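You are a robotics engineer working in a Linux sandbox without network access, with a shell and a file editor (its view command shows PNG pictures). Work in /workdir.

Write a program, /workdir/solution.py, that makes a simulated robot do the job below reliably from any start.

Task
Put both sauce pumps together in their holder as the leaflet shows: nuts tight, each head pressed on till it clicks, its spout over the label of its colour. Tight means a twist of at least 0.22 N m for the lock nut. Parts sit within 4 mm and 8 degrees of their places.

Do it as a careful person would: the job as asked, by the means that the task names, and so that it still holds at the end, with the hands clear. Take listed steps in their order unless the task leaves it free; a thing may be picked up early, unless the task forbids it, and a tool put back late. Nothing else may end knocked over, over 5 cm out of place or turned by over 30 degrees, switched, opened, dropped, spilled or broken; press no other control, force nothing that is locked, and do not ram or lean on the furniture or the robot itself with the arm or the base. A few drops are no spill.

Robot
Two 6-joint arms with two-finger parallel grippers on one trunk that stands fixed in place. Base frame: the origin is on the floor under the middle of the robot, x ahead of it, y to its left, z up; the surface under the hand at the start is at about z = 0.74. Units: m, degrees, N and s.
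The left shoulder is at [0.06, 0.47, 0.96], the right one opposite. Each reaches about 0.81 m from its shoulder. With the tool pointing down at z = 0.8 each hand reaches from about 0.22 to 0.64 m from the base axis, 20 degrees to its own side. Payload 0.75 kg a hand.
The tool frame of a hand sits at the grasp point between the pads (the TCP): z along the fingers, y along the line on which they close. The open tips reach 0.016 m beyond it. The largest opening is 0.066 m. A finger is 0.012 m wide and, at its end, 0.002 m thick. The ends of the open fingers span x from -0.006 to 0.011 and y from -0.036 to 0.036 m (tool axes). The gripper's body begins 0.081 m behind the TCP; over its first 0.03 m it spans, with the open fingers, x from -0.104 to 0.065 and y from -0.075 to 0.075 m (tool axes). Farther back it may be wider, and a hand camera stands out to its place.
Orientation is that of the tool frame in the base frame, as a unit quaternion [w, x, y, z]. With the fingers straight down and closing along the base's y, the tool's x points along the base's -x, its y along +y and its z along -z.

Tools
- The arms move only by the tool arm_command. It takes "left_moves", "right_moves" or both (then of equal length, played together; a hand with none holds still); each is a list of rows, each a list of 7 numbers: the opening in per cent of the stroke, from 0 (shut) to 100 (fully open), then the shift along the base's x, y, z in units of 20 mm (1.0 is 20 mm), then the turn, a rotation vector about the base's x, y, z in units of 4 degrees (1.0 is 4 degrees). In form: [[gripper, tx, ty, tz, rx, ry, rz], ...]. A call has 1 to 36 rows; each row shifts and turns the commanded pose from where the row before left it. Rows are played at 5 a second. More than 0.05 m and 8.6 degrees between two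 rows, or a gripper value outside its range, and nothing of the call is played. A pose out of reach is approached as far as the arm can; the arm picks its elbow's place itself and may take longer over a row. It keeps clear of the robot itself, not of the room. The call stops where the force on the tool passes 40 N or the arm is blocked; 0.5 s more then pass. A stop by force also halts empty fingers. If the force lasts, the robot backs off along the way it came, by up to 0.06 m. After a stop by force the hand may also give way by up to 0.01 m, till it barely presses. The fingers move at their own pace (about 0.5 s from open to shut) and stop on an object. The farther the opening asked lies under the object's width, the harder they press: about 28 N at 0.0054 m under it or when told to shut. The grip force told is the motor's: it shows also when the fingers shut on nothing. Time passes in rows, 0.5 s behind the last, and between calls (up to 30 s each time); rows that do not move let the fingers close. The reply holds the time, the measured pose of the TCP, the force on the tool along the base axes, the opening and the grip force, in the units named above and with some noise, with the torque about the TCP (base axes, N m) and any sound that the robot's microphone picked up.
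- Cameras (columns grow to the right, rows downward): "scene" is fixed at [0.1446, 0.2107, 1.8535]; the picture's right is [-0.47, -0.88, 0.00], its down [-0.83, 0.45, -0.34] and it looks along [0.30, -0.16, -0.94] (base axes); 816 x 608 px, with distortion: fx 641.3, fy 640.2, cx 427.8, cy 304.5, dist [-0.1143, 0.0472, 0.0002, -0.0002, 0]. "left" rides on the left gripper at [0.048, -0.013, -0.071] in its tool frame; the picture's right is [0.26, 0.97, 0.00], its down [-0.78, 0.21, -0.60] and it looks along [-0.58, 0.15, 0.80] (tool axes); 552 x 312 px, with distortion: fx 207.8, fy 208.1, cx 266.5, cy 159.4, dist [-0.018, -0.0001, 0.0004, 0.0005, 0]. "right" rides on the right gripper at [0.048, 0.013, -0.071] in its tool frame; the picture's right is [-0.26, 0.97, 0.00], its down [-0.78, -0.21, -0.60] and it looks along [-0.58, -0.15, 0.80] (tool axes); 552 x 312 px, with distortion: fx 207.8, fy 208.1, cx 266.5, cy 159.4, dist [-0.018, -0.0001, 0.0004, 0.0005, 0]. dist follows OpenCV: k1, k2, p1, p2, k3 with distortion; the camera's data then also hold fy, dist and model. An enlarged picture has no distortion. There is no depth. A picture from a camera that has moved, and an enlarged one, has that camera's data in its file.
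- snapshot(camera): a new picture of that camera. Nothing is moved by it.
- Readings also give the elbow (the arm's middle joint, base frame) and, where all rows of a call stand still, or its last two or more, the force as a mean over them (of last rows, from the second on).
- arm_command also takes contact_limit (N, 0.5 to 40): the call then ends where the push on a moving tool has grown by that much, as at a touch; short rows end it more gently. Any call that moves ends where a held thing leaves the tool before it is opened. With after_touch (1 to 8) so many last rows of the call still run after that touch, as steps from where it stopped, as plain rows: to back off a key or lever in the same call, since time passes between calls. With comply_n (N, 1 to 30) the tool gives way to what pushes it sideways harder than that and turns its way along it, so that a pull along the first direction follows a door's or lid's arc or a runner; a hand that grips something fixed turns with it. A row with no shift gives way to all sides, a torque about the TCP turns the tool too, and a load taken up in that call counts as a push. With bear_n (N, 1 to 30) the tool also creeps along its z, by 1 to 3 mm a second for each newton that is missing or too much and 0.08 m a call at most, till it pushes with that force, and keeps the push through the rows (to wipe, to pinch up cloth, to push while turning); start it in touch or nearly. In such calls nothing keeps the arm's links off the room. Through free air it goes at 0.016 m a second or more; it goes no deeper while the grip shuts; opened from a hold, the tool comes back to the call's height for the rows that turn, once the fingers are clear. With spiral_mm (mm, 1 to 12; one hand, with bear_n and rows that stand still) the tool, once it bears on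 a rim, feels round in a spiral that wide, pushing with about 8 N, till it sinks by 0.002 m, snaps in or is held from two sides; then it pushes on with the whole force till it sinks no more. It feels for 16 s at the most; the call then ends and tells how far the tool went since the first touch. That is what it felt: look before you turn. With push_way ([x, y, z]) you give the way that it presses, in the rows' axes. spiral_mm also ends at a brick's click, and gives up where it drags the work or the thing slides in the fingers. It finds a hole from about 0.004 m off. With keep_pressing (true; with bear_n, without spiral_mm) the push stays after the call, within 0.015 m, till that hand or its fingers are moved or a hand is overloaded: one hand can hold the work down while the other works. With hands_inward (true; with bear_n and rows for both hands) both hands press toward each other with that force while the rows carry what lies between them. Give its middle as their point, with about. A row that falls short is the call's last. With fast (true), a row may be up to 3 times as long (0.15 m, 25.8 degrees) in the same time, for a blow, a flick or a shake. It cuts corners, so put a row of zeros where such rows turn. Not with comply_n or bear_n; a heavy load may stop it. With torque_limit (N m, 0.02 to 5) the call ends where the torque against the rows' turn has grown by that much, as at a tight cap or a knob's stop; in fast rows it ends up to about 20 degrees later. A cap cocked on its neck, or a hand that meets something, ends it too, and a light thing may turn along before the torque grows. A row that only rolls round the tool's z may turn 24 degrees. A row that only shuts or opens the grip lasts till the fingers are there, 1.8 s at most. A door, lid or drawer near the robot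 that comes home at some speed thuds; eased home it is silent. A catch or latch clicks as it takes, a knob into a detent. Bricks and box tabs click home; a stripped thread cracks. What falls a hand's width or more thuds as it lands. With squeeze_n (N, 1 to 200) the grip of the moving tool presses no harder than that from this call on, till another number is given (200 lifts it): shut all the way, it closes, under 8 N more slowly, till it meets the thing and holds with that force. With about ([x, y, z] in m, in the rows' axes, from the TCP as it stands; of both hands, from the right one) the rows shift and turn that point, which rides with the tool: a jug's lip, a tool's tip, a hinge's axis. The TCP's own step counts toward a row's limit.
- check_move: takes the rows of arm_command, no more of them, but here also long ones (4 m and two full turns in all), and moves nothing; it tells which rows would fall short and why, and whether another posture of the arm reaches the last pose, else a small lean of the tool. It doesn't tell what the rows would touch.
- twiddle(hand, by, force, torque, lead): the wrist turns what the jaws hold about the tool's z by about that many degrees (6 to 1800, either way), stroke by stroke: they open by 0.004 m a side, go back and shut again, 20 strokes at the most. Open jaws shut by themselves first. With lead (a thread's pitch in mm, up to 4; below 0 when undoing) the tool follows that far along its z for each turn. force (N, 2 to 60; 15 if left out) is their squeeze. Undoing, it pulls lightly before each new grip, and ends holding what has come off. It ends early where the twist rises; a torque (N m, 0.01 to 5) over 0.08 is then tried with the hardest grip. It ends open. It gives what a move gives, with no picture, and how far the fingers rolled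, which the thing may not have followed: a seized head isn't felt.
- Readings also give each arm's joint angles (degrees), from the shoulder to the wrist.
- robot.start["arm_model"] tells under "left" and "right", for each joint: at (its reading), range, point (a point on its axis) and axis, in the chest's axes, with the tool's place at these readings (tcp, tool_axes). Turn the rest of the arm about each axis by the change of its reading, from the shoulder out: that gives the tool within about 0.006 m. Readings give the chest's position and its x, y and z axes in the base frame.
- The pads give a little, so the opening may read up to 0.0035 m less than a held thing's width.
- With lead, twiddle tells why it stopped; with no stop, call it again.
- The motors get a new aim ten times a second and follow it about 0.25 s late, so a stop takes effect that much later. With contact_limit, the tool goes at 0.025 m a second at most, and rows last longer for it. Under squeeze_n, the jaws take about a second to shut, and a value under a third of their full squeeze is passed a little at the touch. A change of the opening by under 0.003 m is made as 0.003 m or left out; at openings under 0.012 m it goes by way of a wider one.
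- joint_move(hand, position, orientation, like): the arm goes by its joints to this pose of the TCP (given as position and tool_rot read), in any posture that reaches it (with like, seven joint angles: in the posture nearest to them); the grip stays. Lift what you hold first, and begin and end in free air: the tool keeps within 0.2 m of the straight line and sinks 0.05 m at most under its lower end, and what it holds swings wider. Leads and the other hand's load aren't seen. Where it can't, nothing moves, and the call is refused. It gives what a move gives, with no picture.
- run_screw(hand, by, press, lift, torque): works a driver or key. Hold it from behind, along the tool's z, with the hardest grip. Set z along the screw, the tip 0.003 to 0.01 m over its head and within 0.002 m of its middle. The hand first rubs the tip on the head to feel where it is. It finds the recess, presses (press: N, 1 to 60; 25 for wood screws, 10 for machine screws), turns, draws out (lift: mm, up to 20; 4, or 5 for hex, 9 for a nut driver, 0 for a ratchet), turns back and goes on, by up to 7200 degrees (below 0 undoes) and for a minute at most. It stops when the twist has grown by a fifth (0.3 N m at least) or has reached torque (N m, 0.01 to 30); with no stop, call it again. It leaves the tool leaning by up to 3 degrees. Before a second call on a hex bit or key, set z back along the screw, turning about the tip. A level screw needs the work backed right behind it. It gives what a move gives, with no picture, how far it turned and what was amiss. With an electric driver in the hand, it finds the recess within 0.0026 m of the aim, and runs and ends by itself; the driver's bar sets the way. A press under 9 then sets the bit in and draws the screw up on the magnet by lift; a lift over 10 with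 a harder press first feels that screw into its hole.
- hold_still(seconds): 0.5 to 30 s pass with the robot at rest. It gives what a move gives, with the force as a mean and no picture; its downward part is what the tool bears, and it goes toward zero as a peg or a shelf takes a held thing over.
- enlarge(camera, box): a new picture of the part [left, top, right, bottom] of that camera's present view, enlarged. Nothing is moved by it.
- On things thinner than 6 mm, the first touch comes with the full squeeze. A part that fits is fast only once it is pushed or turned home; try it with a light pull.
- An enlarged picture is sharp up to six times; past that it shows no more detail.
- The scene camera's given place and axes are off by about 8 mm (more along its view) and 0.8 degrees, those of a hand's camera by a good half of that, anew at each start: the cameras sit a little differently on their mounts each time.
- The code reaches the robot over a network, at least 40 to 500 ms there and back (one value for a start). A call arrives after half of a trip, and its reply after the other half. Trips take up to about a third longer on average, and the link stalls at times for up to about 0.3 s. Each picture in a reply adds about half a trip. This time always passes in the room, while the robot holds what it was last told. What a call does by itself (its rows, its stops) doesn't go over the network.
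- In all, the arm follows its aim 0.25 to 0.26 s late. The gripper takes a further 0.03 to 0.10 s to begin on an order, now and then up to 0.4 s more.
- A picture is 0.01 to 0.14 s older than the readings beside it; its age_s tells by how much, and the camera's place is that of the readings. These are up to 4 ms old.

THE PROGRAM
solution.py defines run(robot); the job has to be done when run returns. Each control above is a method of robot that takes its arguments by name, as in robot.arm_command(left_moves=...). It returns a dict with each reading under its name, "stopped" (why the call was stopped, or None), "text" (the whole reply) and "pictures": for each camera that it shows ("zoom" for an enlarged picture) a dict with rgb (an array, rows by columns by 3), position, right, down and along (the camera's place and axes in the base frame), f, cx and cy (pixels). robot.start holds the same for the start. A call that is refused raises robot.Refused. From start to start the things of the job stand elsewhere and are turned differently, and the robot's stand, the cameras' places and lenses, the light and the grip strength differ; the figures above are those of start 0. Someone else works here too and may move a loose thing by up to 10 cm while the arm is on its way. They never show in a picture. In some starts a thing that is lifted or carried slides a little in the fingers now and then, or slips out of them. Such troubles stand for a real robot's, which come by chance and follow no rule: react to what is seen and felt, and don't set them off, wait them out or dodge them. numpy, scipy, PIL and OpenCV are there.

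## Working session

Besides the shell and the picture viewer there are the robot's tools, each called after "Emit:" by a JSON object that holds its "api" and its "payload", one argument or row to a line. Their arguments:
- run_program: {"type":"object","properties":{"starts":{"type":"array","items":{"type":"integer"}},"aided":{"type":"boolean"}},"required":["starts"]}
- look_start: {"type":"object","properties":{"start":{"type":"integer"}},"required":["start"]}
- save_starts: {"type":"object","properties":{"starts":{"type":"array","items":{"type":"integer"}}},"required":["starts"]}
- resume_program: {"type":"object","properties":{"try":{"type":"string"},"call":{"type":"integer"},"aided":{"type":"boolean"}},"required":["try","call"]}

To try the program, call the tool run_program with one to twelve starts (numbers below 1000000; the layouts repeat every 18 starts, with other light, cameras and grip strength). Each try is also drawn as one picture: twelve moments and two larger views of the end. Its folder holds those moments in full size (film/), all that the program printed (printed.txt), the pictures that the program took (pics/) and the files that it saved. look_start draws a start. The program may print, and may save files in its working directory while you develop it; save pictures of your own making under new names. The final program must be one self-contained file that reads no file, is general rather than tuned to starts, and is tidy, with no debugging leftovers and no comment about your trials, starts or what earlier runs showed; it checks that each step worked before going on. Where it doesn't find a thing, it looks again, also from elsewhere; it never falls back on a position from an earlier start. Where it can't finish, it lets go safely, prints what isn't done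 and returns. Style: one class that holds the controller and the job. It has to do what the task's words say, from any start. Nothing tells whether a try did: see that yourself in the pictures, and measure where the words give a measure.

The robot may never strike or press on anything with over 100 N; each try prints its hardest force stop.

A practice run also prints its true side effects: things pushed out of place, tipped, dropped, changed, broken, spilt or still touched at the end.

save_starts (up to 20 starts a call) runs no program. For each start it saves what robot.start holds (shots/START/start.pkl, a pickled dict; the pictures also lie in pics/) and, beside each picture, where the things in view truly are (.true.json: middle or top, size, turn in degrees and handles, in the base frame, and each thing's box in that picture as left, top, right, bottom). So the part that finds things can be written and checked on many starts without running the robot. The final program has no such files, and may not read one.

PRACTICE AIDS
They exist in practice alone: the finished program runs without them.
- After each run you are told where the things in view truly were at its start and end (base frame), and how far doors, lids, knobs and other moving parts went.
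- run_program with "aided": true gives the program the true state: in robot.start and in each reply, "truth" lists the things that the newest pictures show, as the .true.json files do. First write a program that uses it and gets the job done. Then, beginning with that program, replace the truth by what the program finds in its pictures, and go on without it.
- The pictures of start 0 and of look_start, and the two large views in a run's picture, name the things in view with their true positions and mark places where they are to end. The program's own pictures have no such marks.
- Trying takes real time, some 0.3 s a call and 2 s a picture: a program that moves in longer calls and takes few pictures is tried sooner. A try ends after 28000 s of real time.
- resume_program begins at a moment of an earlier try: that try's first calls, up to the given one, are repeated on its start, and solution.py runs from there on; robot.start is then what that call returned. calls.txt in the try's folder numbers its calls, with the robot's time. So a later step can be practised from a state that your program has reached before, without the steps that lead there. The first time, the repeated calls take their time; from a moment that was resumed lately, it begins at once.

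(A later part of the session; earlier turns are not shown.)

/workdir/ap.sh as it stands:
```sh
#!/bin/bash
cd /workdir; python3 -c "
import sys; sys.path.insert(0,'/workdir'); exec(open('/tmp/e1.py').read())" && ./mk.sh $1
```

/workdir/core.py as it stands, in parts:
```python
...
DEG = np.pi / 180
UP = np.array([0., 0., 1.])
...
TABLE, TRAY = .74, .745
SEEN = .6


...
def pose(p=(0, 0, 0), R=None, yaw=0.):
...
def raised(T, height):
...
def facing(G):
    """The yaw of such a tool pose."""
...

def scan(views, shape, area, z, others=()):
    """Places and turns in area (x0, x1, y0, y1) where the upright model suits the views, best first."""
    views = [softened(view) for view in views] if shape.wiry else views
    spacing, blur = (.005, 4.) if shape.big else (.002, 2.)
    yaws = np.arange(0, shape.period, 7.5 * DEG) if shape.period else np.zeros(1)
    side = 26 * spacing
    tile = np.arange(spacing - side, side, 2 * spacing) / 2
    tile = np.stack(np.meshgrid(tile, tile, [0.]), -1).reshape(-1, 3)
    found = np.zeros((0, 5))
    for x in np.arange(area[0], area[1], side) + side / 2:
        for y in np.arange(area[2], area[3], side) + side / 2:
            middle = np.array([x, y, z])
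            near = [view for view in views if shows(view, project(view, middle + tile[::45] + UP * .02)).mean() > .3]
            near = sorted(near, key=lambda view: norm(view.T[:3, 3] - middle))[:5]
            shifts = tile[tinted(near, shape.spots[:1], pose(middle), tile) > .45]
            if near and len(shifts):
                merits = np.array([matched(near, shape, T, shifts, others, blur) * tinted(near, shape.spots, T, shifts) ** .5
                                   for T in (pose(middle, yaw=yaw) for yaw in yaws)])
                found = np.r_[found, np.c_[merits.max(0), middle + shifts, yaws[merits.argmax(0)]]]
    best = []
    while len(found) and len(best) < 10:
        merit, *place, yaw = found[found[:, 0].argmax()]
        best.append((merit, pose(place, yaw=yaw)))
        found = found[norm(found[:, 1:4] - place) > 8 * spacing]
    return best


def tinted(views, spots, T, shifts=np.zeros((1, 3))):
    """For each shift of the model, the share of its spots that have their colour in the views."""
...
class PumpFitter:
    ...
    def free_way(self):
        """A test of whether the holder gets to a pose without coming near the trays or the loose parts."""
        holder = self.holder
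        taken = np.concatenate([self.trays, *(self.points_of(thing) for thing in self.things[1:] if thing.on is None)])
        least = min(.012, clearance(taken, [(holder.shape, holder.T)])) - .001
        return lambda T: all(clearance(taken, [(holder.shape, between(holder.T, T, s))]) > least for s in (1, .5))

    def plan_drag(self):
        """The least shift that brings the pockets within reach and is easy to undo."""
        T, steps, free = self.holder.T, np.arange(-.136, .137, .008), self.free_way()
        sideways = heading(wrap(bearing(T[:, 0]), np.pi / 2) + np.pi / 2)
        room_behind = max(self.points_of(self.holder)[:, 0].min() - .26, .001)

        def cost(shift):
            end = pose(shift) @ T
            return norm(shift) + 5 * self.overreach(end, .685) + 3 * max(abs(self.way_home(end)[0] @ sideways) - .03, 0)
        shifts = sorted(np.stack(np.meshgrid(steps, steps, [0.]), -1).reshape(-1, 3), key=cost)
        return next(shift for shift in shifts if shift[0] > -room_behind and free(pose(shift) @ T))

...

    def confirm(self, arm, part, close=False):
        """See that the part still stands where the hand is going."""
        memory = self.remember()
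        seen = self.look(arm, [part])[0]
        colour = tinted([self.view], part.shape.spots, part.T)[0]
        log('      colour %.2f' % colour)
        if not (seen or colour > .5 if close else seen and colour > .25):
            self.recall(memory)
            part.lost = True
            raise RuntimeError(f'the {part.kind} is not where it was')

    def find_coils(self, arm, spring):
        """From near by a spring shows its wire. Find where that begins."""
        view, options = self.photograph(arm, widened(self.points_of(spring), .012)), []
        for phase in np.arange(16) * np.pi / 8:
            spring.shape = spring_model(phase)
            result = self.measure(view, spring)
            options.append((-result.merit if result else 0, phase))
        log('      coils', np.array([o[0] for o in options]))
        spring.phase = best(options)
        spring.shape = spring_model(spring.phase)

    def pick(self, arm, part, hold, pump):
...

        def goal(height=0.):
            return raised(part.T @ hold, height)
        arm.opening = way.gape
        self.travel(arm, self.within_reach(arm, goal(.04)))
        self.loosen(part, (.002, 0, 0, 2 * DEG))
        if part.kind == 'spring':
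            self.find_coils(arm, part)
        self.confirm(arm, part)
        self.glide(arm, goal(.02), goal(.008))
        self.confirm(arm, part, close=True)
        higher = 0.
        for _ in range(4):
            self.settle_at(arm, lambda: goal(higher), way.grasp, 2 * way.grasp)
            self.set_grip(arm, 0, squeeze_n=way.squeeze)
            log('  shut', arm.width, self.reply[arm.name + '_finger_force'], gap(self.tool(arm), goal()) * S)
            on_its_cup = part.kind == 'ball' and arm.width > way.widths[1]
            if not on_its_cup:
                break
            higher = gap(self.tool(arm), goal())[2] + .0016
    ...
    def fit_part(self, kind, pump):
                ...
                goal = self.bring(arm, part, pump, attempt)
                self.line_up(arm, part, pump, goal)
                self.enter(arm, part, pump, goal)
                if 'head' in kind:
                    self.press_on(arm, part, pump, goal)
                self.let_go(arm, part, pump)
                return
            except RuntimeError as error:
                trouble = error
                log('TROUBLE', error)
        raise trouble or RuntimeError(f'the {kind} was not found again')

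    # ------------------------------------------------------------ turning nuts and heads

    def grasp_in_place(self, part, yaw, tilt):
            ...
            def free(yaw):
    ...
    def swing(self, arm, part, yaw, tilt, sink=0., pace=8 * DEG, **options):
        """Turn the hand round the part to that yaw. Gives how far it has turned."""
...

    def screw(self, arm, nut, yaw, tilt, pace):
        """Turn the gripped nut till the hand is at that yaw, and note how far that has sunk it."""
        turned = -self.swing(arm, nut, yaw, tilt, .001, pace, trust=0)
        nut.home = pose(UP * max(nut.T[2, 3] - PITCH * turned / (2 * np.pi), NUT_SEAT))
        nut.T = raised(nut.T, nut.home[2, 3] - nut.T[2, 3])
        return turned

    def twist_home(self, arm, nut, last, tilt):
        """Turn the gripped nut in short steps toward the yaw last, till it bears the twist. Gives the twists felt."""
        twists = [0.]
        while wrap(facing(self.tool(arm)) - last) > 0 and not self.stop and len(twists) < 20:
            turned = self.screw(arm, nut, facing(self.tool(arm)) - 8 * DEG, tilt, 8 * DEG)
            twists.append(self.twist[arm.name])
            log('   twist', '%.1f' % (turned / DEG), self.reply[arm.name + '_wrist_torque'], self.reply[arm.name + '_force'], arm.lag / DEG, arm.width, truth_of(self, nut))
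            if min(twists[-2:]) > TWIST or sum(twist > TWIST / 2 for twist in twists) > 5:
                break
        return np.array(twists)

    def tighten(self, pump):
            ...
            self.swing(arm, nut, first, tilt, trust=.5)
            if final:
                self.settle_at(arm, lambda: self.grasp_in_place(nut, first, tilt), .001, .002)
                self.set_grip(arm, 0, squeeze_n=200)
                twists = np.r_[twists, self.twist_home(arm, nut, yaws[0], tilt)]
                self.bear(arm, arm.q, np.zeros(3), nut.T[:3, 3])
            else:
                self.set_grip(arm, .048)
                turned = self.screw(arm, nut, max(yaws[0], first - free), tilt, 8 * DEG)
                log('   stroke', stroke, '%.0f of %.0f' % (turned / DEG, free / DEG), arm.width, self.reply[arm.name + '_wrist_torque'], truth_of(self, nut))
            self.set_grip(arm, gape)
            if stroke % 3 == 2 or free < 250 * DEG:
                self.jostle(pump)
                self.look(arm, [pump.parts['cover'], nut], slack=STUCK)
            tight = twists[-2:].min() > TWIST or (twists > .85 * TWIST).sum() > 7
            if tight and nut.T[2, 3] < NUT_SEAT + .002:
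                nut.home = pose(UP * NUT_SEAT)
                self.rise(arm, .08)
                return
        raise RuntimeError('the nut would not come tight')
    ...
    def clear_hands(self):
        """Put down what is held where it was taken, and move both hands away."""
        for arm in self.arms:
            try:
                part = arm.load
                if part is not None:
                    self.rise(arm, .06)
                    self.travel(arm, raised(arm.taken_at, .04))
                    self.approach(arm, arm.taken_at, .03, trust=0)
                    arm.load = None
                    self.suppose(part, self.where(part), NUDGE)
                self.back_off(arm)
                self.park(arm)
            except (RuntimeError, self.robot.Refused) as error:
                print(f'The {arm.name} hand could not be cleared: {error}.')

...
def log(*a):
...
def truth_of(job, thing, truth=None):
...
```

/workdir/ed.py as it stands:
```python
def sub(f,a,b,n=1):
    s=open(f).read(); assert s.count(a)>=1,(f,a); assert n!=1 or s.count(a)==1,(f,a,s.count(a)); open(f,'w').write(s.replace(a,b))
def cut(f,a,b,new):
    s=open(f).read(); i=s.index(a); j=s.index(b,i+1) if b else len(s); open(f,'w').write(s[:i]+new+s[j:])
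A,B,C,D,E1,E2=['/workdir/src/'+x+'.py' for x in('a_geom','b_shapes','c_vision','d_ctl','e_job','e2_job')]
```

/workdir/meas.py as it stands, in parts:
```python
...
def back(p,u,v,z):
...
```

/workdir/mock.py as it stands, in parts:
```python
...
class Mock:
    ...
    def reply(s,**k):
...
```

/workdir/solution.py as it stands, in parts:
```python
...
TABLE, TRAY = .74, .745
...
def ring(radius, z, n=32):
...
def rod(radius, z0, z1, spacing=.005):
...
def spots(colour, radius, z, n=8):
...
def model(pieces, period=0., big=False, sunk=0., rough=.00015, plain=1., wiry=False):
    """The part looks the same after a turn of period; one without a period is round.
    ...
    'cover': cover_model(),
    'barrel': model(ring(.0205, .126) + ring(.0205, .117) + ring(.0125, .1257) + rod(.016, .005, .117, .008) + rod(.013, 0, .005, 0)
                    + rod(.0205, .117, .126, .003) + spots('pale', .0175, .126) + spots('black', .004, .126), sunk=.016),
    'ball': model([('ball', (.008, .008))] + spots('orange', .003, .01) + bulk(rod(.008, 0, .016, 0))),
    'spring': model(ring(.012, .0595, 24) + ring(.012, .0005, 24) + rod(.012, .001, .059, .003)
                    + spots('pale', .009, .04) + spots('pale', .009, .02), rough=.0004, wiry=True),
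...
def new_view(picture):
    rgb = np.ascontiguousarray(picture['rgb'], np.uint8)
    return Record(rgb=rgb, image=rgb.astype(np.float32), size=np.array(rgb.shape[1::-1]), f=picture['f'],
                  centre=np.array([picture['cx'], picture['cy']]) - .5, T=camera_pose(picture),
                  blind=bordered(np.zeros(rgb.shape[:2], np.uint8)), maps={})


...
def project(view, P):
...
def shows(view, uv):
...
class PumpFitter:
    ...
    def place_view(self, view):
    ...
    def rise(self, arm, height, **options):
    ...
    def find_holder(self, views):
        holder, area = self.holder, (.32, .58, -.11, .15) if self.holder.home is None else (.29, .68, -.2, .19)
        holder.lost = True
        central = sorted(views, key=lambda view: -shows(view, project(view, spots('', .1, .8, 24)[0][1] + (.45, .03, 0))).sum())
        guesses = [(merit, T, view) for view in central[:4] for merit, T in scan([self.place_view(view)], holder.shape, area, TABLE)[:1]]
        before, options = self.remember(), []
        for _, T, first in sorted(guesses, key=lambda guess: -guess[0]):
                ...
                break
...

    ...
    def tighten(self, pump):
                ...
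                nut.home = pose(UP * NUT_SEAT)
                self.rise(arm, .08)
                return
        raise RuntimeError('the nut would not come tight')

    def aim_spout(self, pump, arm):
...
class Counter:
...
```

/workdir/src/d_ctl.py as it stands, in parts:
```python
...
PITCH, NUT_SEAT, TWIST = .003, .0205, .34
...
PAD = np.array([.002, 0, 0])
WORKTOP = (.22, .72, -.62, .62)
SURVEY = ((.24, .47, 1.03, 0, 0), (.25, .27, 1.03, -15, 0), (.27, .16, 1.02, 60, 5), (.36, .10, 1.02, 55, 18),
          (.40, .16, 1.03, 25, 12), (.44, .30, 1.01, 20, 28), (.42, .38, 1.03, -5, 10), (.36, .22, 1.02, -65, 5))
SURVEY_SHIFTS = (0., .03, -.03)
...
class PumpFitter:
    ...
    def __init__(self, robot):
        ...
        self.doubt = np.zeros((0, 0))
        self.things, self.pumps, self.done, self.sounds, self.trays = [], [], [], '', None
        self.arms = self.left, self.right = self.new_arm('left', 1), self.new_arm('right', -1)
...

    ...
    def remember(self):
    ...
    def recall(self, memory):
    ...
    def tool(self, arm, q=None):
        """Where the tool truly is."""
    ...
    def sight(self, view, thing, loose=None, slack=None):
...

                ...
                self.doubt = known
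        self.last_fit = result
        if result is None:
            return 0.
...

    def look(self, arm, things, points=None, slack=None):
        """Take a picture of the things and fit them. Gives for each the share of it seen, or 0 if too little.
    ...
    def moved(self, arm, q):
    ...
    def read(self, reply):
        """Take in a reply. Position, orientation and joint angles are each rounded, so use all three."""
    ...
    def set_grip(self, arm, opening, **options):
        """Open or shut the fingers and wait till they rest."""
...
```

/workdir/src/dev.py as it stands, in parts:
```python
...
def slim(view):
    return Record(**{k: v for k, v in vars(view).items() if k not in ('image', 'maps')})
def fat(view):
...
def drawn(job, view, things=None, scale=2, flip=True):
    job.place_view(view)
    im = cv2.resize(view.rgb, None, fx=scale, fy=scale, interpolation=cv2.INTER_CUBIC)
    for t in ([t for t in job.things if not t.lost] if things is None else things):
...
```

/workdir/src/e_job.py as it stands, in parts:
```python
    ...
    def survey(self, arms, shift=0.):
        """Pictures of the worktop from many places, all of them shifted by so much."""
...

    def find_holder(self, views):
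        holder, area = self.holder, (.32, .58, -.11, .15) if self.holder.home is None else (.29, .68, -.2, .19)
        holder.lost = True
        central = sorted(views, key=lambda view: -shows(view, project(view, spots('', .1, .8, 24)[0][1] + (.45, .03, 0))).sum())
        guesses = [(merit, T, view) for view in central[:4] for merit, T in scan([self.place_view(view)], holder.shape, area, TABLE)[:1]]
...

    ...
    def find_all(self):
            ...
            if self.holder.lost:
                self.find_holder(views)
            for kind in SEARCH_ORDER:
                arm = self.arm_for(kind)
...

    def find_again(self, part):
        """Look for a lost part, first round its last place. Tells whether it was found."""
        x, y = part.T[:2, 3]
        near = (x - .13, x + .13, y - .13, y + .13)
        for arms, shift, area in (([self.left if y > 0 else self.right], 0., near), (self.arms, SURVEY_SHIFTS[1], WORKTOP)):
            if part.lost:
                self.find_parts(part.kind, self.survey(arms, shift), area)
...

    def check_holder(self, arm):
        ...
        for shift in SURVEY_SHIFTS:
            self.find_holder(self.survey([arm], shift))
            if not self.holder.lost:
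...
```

```bash
cd /workdir; cat > /tmp/e1.py <<'E'
from ed import *
sub(A,"SEEN = .6\n","SEEN, CONFIRMED = .6, .7\n")
cut(E2,"    def confirm(self, arm, part, close=False):","    def find_coils",'''    def confirm(self, arm, part, least_colour):
        """See that the part still stands where the hand is going."""
        memory = self.remember()
        support = self.look(arm, [part])[0]
        colour = tinted([self.view], part.shape.spots, part.T)[0]
        log('      colour %.2f' % colour)
        if support < CONFIRMED or colour < least_colour:
            self.recall(memory)
            part.lost = True
            raise RuntimeError(f'the {part.kind} is not where it was')

''')
sub(E2,"self.confirm(arm, part)\n","self.confirm(arm, part, .25)\n")
sub(E2,"self.confirm(arm, part, close=True)\n","self.confirm(arm, part, 0)\n")
sub(E2,"return next(shift for shift in shifts if shift[0] > -room_behind and free(pose(shift) @ T))",
       "return next((shift for shift in shifts if shift[0] > -room_behind and free(pose(shift) @ T)), np.zeros(3))")
sub(E2,"""                trouble = error
                log('TROUBLE', error)
""","""                trouble = error
                print(f'Setting in the {kind}: {error}.')
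                log('TROUBLE', error)
""")
sub(E2,"""                log('TROUBLE', error)
                if not tries_left:
                    raise
""","""                log('TROUBLE', error)
                if not tries_left:
                    raise
                print(f'Trying again because {error}.')
""")
sub(E2,"""        turned = -self.swing(arm, nut, yaw, tilt, .001, pace, trust=0)
        nut.home = pose(UP * max(nut.T[2, 3] - PITCH * turned / (2 * np.pi), NUT_SEAT))
        nut.T = raised(nut.T, nut.home[2, 3] - nut.T[2, 3])
        return turned
""","""        turned = -self.swing(arm, nut, yaw, tilt, .001, trust=0)
        nut.home = pose(UP * max(nut.T[2, 3] - PITCH * turned / (2 * np.pi), NUT_SEAT))
        nut.T = raised(nut.T, nut.home[2, 3] - nut.T[2, 3])
        log('   screw %.1f' % (turned / DEG), arm.width, self.reply[arm.name + '_wrist_torque'], self.reply[arm.name + '_force'], truth_of(self, nut))
""")
sub(E2,"def screw(self, arm, nut, yaw, tilt, pace):","def screw(self, arm, nut, yaw, tilt):")
sub(E2,"turned = self.screw(arm, nut, facing(self.tool(arm)) - 8 * DEG, tilt, 8 * DEG)","self.screw(arm, nut, facing(self.tool(arm)) - 8 * DEG, tilt)")
sub(E2,"turned = self.screw(arm, nut, max(yaws[0], first - free), tilt, 8 * DEG)","self.screw(arm, nut, max(yaws[0], first - free), tilt)")
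cut(E2,"            log('   twist',","            if min(twists[-2:])","")
cut(E2,"                log('   stroke',","            self.set_grip(arm, gape)\n            if stroke","")
sub(D,"        self.last_fit = result\n","        self.last_fit = result  # log\n")
sub(D,"self.things, self.pumps, self.done, self.sounds, self.trays = [], [], [], '', None","self.things, self.pumps, self.done, self.parts = [], [], [], {}\n        self.holder = self.trays = self.view = None\n        self.stop, self.sounds, self.twist = '', '', {}")
sub(D,"WORKTOP = (.22, .72, -.62, .62)\n","WORKTOP, MIDDLE_OF_WORKTOP = (.22, .72, -.62, .62), (.32, .58, -.11, .15)\n")
sub(E1,"""    def find_holder(self, views):
        holder, area = self.holder, (.32, .58, -.11, .15) if self.holder.home is None else (.29, .68, -.2, .19)
        holder.lost = True
""","""    def find_holder(self, views, area):
        """Look through the views for the holder. Its drip tray tells its front from its back."""
        holder = self.holder
        holder.lost = True
""")
sub(E1,"""                self.find_holder(views)
""","""                self.find_holder(views, WORKTOP if shift else MIDDLE_OF_WORKTOP)
""")
sub(E1,"""        x, y = part.T[:2, 3]
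        near = (x - .13, x + .13, y - .13, y + .13)
        for arms, shift, area in (([self.left if y > 0 else self.right], 0., near), (self.arms, SURVEY_SHIFTS[1], WORKTOP)):
""","""        nearer = self.left if part.T[1, 3] > 0 else self.right
        for arms, shift, area in (([nearer], 0., area_round(part.T)), (self.arms, SURVEY_SHIFTS[1], WORKTOP)):
""")
sub(E1,"self.find_holder(self.survey([arm], shift))","self.find_holder(self.survey([arm], shift), WORKTOP if shift else area_round(self.holder.T))")
sub(C,"def scan(views,",'''def area_round(T):
    """The area into which a thing that stood at T may have been moved."""
    x, y = T[:2, 3]
    return x - .13, x + .13, y - .13, y + .13


def scan(views,''')
sub(E2,"""        except (RuntimeError, self.robot.Refused) as error:
            left =""","""        except Exception as error:
            log(traceback.format_exc())
            left =""")
E
./ap.sh x && cat > fin.py <<'E'
import re
text=''.join(open('/workdir/src/%s.py'%n).read() for n in 'a_geom b_shapes c_vision d_ctl e_job e2_job f_run'.split())
lines=[l for l in text.split('\n') if not re.match(r'\s*(log|save|mark|log_look|log_reply)\(',l) and not l.endswith('# log')]
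text=re.sub(r'\n{4,}','\n\n\n','\n'.join(lines)).rstrip('\n')+'\n'
open('/workdir/solution.py','w').write(text)
E
cat > mk.sh <<'E'
#!/bin/bash
cd /workdir
if [ "$1" = final ]; then python3 fin.py
else cat src/a_geom.py src/b_shapes.py src/c_vision.py src/d_ctl.py src/e_job.py src/e2_job.py src/dev.py > core.py; cat core.py src/${1:-x}.py > solution.py; fi
python3 -c "import ast;ast.parse(open('solution.py').read())"
E
cat mock.py | head -80; python3 -m pyflakes --version; python3 -m pycodestyle --version
```

```text
# kinematic stand-in for the robot: checks the planning code for slips of the pen, reach and joint ranges
import core, json, glob
from core import *
core.save=lambda *a: None
core.mark=lambda job,name: V and print('==',name,'%.0f'%job.robot.t,'cpu %.0f'%time.process_time())
V='-v' in sys.argv
core.log=(lambda *a: print(*a)) if V else (lambda *a: print('  ',*a) if any(k in str(a[0]) for k in('TROUBLE','drag','push back','touch','tighten','turn head')) else None)
core.log_look=lambda *a: None
core.log_reply=lambda job,r: setattr(job,"reply",r)
LO=np.array([-175,-104,2,-175,-105,-175])*DEG; HI=np.array([175,70,178,175,126,175])*DEG
class Mock:
    Refused=ZeroDivisionError
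    def __init__(s,start): s.start=start; s.t=0; s.n=0; s.turned=0; s.far=0; s.near=9; s.bad=set(); s.hands=9
    def bind(s,job):
        s.job=job; s.q={a.name:a.q.copy() for a in job.arms}; s.cmd={a.name:command(a,a.q) for a in job.arms}; s.w={a.name:.066 for a in job.arms}
    def reply(s,**k):
        r={'t':s.t,'stopped':None,'text':'t: 0'}
        for a in s.job.arms:
            T=chain(a,s.q[a.name])[0]; x,y,z,w=Rotation.from_matrix(T[:3,:3]).as_quat(); j=np.zeros(7); j[JOINTS]=s.q[a.name]/DEG
            r.update({a.name+'_position':T[:3,3],a.name+'_tool_rot':[w,x,y,z],a.name+'_joint angles':j,a.name+'_grip_width':s.w[a.name],a.name+'_force':0,a.name+'_finger_force':0,a.name+'_wrist_torque':[0,0,.5*(s.turned>1085*DEG)]})
        r.update(k); return r
    def arm_command(s,left_moves=None,right_moves=None,torque_limit=None,**k):
        a=s.job.left if left_moves else s.job.right; rows=np.array(left_moves or right_moves); s.n+=1; s.t+=.2*len(rows)+.8
        assert len(rows)<=36 and norm(rows[:,1:4]).max()<=2.5 and norm(rows[:,4:]).max()<=2.15
        fn=[f.name for f in traceback.extract_stack()]; y0=facing(s.cmd[a.name]); out={}
        for r in rows:
            s.cmd[a.name]=about(s.cmd[a.name][:3,3],np.r_[r[1:4]*.02,r[4:]*4*DEG])@s.cmd[a.name]
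            q=solve(a,s.cmd[a.name],s.q[a.name])
            if 'bear' in fn: continue
            far=norm(gap(chain(a,q)[0],s.cmd[a.name])); q=q+DROOP*loads(a,q+DROOP*loads(a,q)/STIFFNESS)/STIFFNESS
            s.q[a.name]=q; T=chain(a,q)[0]; s.far=max(s.far,stretch(a,T))
            if (q<LO).any() or (q>HI).any() or far>1e-3: s.bad.add((fn[-5],fn[-4],a.name,tuple(np.where((q<LO)|(q>HI))[0])))
            if abs(q[4])<s.near: s.near=abs(q[4]); s.nearat=(a.name,fn[-6:-3],np.round(T[:3,3],2))
            s.roll=max(getattr(s,'roll',0),abs(q[3])); s.spin=max(getattr(s,'spin',0),abs(q[5]))
        if 'shove' in fn:
            f=sys._getframe(2); s.q[a.name]=f.f_locals['q']
        b=s.job.other(a); d=min(norm(apply(s.job.tool(a),[0,0,-u])-apply(s.job.tool(b),[0,0,-v])) for u in(0,.1,.2) for v in(0,.1,.2))
        if d<s.hands: s.hands=d; s.handsat=fn[-6:-3]
        g=rows[-1,0]*.00066; P=s.job.tool(a)[:3,3]
        if 'press_on' in fn: out['text']='heard: snap'
        elif 'drag' in fn: s.w[a.name]=max(g,.014)
        elif a.load is None or g>s.w[a.name]:
            near=[(norm(apply(s.job.where(t),UP*WAYS[t.kind].height)-P),np.mean(WAYS[t.kind].widths)) for t in s.job.things if t.kind in WAYS]+[(9,0)]
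            s.w[a.name]=max(g,min(near)[1] if min(near)[0]<.06 else 0)
            if 'let_go' in fn: out['text']='heard: thud'; s.turned=0
        if 'screw' in fn: s.turned+=wrap(y0-facing(s.cmd[a.name]))
        return s.reply(**out)
for n in [int(x) for x in sys.argv[1:] if x[0]!='-']:
    start=pickle.load(open('shots/%d/start.pkl'%n,'rb')); rob=Mock(start); job=PumpFitter(rob); rob.bind(job); t0=time.process_time()
    TR={}
    for f in glob.glob('shots/%d/pics/*.true.json'%n):
        d=json.load(open(f)); d=d if isinstance(d,list) else d.get('things',d)
        for t in d: TR.setdefault(t['name'],{})[tuple(t['centre'])]=t
    b=np.array(max(TR['pump barrel'],key=lambda c:c[1]))[:2]-(.535,-.191)
    FIX={'nut':[(.45,-.313),(.45,-.393)],'ball':[(.39,-.191),(.39,-.256)],'collar':[(.315,-.191),(.315,-.256)],'spring':[(.46,-.191),(.46,-.256)],'barrel':[(.535,-.191),(.535,-.256)],'red head':[(.372,-.322)],'yellow head':[(.33,-.45)]}
    def find_all():
        for a in job.arms: job.park(a)
        job.survey(job.arms)
        job.holder=job.new_thing('holder'); h=list(TR[NAMES['holder']].values())[0]
        job.suppose(job.holder,pose([*h['centre'][:2],.74],yaw=h['yaw']*DEG)@pose((0,.027,0)),NUDGE); job.holder.home=job.holder.T; job.parts={}
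        for k in SEARCH_ORDER:
            job.parts[k]=[]
            L=[(np.array(c)+b,180 if k=='red head' else n*47) for c in FIX[k]] if k in FIX else [(t['centre'][:2],t['yaw']) for t in TR[NAMES[k]].values()]
            for c,y in L:
                t=job.new_thing(k); job.suppose(t,pose([*c,.745],yaw=y*DEG),NUDGE); job.parts[k].append(t)
        job.pumps=[Record(x=x,colour=c,parts={}) for x,c in((-.06,'red'),(.06,'yellow'))]
        job.find_trays([])
    def tinted(views,sp,T,shifts=np.zeros((1,3))):
        if sp and sp[0][0]=='blue': return ((shifts[:,1]<-.156+b[1])&(shifts[:,0]>.27+b[0])).astype(float)
        return np.ones(len(shifts))
    core.tinted=tinted; job.find_all=find_all; job.photograph=lambda *a: setattr(rob,'t',rob.t+1.2)
    job.sight=lambda view,thing,*a: 0. if thing.kind in('spring','ball') and thing.on is None and job.over_seat(thing,job.pumps[0])+job.over_seat(thing,job.pumps[1]) else .9
    job.measure=lambda *a: None
    print('layout',n); job.work()
    print('   t %.0f calls %d cpu %.0f stretch %.3f minpitch %.0f hands %.3f'%(rob.t,rob.n,time.process_time()-t0,rob.far,rob.near/DEG,rob.hands),rob.nearat,'roll %.0f spin %.0f'%(rob.roll/DEG,rob.spin/DEG),rob.bad or '')Traceback (most recent call last):
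  File "<string>", line 2, in <module>
    import sys; sys.path.insert(0,'/workdir'); exec(open('/tmp/e1.py').read())
                                               ~~~~^^^^^^^^^^^^^^^^^^^^^^^^^^^
  File "<string>", line 53
    ""","""    def find_holder(self, views, area):
        ^^^^^^^^^^^^^^^^^^^^^^^^^^^^^^^^^^^^^^^^^^
SyntaxError: invalid syntax. Perhaps you forgot a comma?
python3.13: No module named pyflakes
python3.13: No module named pycodestyle
```

```bash
cd /workdir; python3 - <<'E'
s=open('/tmp/e1.py').read()
s=s.replace('''""","""    def find_holder(self, views, area):
        """Look through the views for the holder. Its drip tray tells its front from its back."""
        holder = self.holder
        holder.lost = True
""")''','''""",\'\'\'    def find_holder(self, views, area):
        """Look through the views for the holder. Its drip tray tells its front from its back."""
        holder = self.holder
        holder.lost = True
\'\'\')''')
open('/tmp/e1.py','w').write(s)
E
./ap.sh x && cat > fin.py <<'E'
import re
text=''.join(open('/workdir/src/%s.py'%n).read() for n in 'a_geom b_shapes c_vision d_ctl e_job e2_job f_run'.split())
lines=[l for l in text.split('\n') if not re.match(r'\s*(log|save|mark|log_look|log_reply)\(',l) and not l.endswith('# log')]
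text=re.sub(r'\n{4,}','\n\n\n','\n'.join(lines)).rstrip('\n')+'\n'
open('/workdir/solution.py','w').write(text)
E
cat > lint.py <<'E'
import ast,builtins,collections,symtable
src=open('/workdir/solution.py').read(); t=ast.parse(src)
loads=collections.Counter(n.id for n in ast.walk(t) if isinstance(n,ast.Name) and isinstance(n.ctx,ast.Load))
attrs=collections.Counter(n.attr for n in ast.walk(t) if isinstance(n,ast.Attribute) and isinstance(n.ctx,ast.Load))
top=symtable.symtable(src,'s','exec'); G={s.get_name() for s in top.get_symbols() if s.is_assigned() or s.is_imported() or s.is_namespace()}
print('unused globals',[g for g in G if not loads[g] and g!='run'])
def walk(tab):
    for s in tab.get_symbols():
        if s.is_global() and s.get_name() not in G and not hasattr(builtins,s.get_name()): print('undefined',s.get_name(),tab.get_name())
    for c in tab.get_children(): walk(c)
walk(top)
for f in ast.walk(t):
    if isinstance(f,ast.FunctionDef):
        L={n.id for n in ast.walk(f) if isinstance(n,ast.Name) and isinstance(n.ctx,ast.Load)}
        St={n.id for n in ast.walk(f) if isinstance(n,ast.Name) and isinstance(n.ctx,ast.Store)}|{a.arg for a in f.args.args}
        if St-L-{'_','self'}: print('unused local',f.name,St-L-{'_','self'})
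    if isinstance(f,ast.ClassDef):
        print('class',f.name,'unused methods',[m.name for m in f.body if isinstance(m,ast.FunctionDef) and not attrs[m.name] and m.name!='__init__'])
kw={k.arg for n in ast.walk(t) if isinstance(n,ast.Call) and getattr(n.func,'id','')=='Record' for k in n.keywords}|{n.attr for n in ast.walk(t) if isinstance(n,ast.Attribute) and isinstance(n.ctx,ast.Store)}
print('unread attrs',[k for k in kw if k and not attrs[k]])
print('long',[(i+1,len(l)) for i,l in enumerate(src.split('\n')) if len(l)>130], 'lines',src.count('\n'))
E
./mk.sh final; python3 lint.py; grep -n "log\|truth\|reply\b" solution.py
```

```text
unused globals []
class PumpFitter unused methods []
unread attrs ['rgb']
long [(323, 132), (1168, 137)] lines 1897
857:        reply = self.robot.enlarge(camera=arm.name, box=[int(round(v)) for v in (*low, *high)])
858:        view = new_view(reply['pictures']['zoom'])
962:    def read(self, reply):
963:        """Take in a reply. Position, orientation and joint angles are each rounded, so use all three."""
966:            w, *xyz = reply[arm.name + '_tool_rot']
967:            T = pose(reply[arm.name + '_position'], Rotation.from_quat([*xyz, w]).as_matrix())
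968:            q = np.array(reply[arm.name + '_joint angles'])[JOINTS] * DEG
972:            arm.width = reply[arm.name + '_grip_width']
973:        lines = reply.get('text', '').splitlines()
974:        self.stop = reply.get('stopped') or ' '.join(text for text in lines if 'would meet' in text)
975:        self.twist = {arm.name: reply[arm.name + '_wrist_torque'][2] for arm in self.arms}
```

```bash
cd /workdir; sed -n 323p solution.py; sed -n 1168p solution.py; head -c 1500 runs/035_start375/calls.txt; echo; cat > /tmp/e1.py <<'E'
from ed import *
sub(C,"""    rgb = np.ascontiguousarray(picture['rgb'], np.uint8)
    return Record(rgb=rgb, image=rgb.astype(np.float32), size=np.array(rgb.shape[1::-1]), f=picture['f'],
""","""    rgb = np.ascontiguousarray(picture['rgb'], np.float32)
    return Record(image=rgb, size=np.array(rgb.shape[1::-1]), f=picture['f'],
""")
DEV='/workdir/src/dev.py'
sub(DEV,"    return Record(**{k: v for k, v in vars(view).items() if k not in ('image', 'maps')})","    return Record(**{**{k: v for k, v in vars(view).items() if k not in ('image', 'maps')}, 'rgb': view.image.astype(np.uint8)})")
sub(DEV,"cv2.resize(view.rgb,","cv2.resize(view.image.astype(np.uint8),")
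sub(B,"""    'barrel': model(ring(.0205, .126) + ring(.0205, .117) + ring(.0125, .1257) + rod(.016, .005, .117, .008) + rod(.013, 0, .005, 0)
                    + rod(.0205, .117, .126, .003) + spots('pale', .0175, .126) + spots('black', .004, .126), sunk=.016),
""","""    'barrel': model(ring(.0205, .126) + ring(.0205, .117) + ring(.0125, .1257)
                    + rod(.016, .005, .117, .008) + rod(.013, 0, .005, 0) + rod(.0205, .117, .126, .003)
                    + spots('pale', .0175, .126) + spots('black', .004, .126), sunk=.016),
""")
sub(E1,"""        central = sorted(views, key=lambda view: -shows(view, project(view, spots('', .1, .8, 24)[0][1] + (.45, .03, 0))).sum())
        guesses = [(merit, T, view) for view in central[:4] for merit, T in scan([self.place_view(view)], holder.shape, area, TABLE)[:1]]
""","""        middle = spots('', .1, TABLE + .06, 24)[0][1] + (np.mean(area[:2]), np.mean(area[2:]), 0)
        central = sorted(views, key=lambda view: -shows(view, project(view, middle)).sum())[:4]
        guesses = [(merit, T, view) for view in central
                   for merit, T in scan([self.place_view(view)], holder.shape, area, TABLE)[:1]]
""")
sub(E2,"""                self.rise(arm, .08)
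                return
""","""                self.rise(arm, .08)
                print(f'The nut of the {pump.colour} pump is tight; it bore a twist of {np.sort(twists)[-2]:.2f} N m.')
                return
""")
E
./ap.sh x && python3 mock.py 1 6 && ./mk.sh final && python3 lint.py
```

```text
    'barrel': model(ring(.0205, .126) + ring(.0205, .117) + ring(.0125, .1257) + rod(.016, .005, .117, .008) + rod(.013, 0, .005, 0)
        guesses = [(merit, T, view) for view in central[:4] for merit, T in scan([self.place_view(view)], holder.shape, area, TABLE)[:1]]
1 3.9 s arm_command
2 6.3 s arm_command
3 6.5 s enlarge
4 6.9 s enlarge
5 7.2 s enlarge
6 7.6 s enlarge
7 10.1 s arm_command
8 10.2 s enlarge
9 13.2 s arm_command
10 13.3 s enlarge
11 17.9 s arm_command
12 18.1 s enlarge
13 20.5 s arm_command
14 20.6 s enlarge
15 23.4 s arm_command
16 23.5 s enlarge
17 26.1 s arm_command
18 26.3 s enlarge
19 29.0 s arm_command
20 29.2 s enlarge
21 33.0 s arm_command
22 33.1 s enlarge
23 37.1 s arm_command
24 39.4 s arm_command
25 39.5 s enlarge
26 42.5 s arm_command
27 42.7 s enlarge
28 47.1 s arm_command
29 47.2 s enlarge
30 49.6 s arm_command
31 49.7 s enlarge
32 52.3 s arm_command
33 52.5 s enlarge
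34 55.0 s arm_command
35 55.2 s enlarge
36 58.0 s arm_command
37 58.1 s enlarge
38 61.9 s arm_command
39 62.1 s enlarge
40 66.3 s arm_command
41 97.0 s arm_command
42 97.1 s enlarge
43 99.7 s arm_command
44 103.2 s arm_command
45 104.6 s arm_command
46 105.5 s arm_command
47 107.6 s arm_command
48 109.4 s arm_command
49 111.3 s arm_command
50 113.2 s arm_command
51 115.1 s arm_command
52 116.9 s arm_command
53 118.8 s arm_command
54 120.7 s arm_command
55 122.5 s arm_command
56 124.4 s arm_command
57 126.3 s arm_command
58 128.2 s arm_command
59 130.2 s arm_command
60 132.3 s arm_command
61 134.2 s arm_command
62 136.3 s arm_command
63 137.7 s arm_command
64 139.8 s arm_command
65 144.7 s arm_command
66 148.4 s arm_command
67 148.6 s enlarge
68 154.1 s arm_command
69 154.2 s enlarge
70 157.6 s arm_command
71 157.8 s enlarge
72 161.5 s arm_comman
layout 1
   drag [-112.   -8.    0.] left [ 0.   27.29 91.28] 1.2495253805398432
   dragged [-109.72   -7.84    0.  ] [-109.72   -7.84    0.      0.      0.      0.  ]  0.08735434345665594
     tighten left 25.0 -99.97226658548064 10.027733414519362
The nut of the yellow pump is tight; it bore a twist of 0.50 N m.
     tighten right 25.0 1.9054899598001485 111.90548995980014
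The nut of the red pump is tight; it bore a twist of 0.50 N m.
     turn head left 25.0 10.027733414519362 -49.972258751119476
     turn head left 25.0 -110.94172022956143 -10.941713374077846
   push back [109.72   7.84   0.  ] 0.0
     touch left [ 47.82 -14.62   0.  ] [-40.   61.5  45. ] -32 30 8.481834957271587 0.9403914049794246
   push back [63.75 21.89  0.  ] -5.621472329431115
     touch right [ 4.93 24.51  0.  ] [-122.    17.5   45. ] 64 30 6.6290597434432605 0.1023749222606456
   push back [58.86 -2.37  0.  ] -3.3426905930965507
     touch left [ 48.59 -11.81   0.  ] [40.  61.5 45. ] -29 30 2.700970470061004 0.43751967212148024
   push back [12.15  8.98  0.  ] 2.278784217167501
Both pumps are put together.
   t 1630 calls 470 cpu 29 stretch 0.598 minpitch 15 hands 0.196 ('left', ['repeat', 'push_holder_back', 'glide'], array([0.36, 0.14, 0.79])) roll 79 spin 150 
layout 6
     tighten right 25.0 -7.202831874968324 52.797168125031675
The nut of the red pump is tight; it bore a twist of 0.50 N m.
     tighten right 25.0 0.519622470056059 110.51962247005606
The nut of the yellow pump is tight; it bore a twist of 0.50 N m.
     turn head right 25.0 97.79716812503167 -7.202831874968324
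     turn head right 25.0 102.79716812503167 77.68760740450128
     turn head right 25.0 40.51962247005606 100.51964538532751
   push back [0. 0. 0.] 0.0
Both pumps are put together.
   t 1546 calls 448 cpu 26 stretch 0.598 minpitch 16 hands 0.154 ('left', ['pick', 'settle_at', 'approach'], array([0.33, 0.25, 0.77])) roll 73 spin 144 
unused globals []
class PumpFitter unused methods []
unread attrs []
long [] lines 1901
```

```bash
cd /workdir; cp -r src old/src_036; cp solution.py old/solution_036.py; tail -45 solution.py
```

```text
        for step in STEPS:
            shoulder = self.arm_for(step).points[1]
            for pump in sorted(self.pumps, key=lambda pump: -norm(apply(self.holder.T, (pump.x, 0, 0)) - shoulder)):
                self.fit_part(pump.colour + ' head' if step == 'head' else step, pump)
                if step == 'nut':
                    self.repeat(self.tighten, pump)
                if step == 'head':
                    self.repeat(self.check_spout, pump)
                self.done.append((step, pump.colour))
        self.repeat(self.push_holder_back)
        for pump in self.pumps:
            self.repeat(self.check_spout, pump)
        if norm(self.way_home(self.holder.T)[0]) > .05:
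            raise RuntimeError('the holder could not be pushed back to its place')

    def clear_hands(self):
        """Put down what is held where it was taken, and move both hands away."""
        for arm in self.arms:
            try:
                part = arm.load
                if part is not None:
                    self.rise(arm, .06)
                    self.travel(arm, raised(arm.taken_at, .04))
                    self.approach(arm, arm.taken_at, .03, trust=0)
                    arm.load = None
                    self.suppose(part, self.where(part), NUDGE)
                self.back_off(arm)
                self.park(arm)
            except (RuntimeError, self.robot.Refused) as error:
                print(f'The {arm.name} hand could not be cleared: {error}.')

    def work(self):
        try:
            self.assemble()
            print('Both pumps are put together.')
        except Exception as error:
            left = [f'{step} of the {colour} pump' for step in STEPS for colour in ('red', 'yellow')
                    if (step, colour) not in self.done]
            print(f'Stopped because {error}. Not done: {", ".join(left) or "the last checks"}.')
        finally:
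            self.clear_hands()


def run(robot):
    PumpFitter(robot).work()
```

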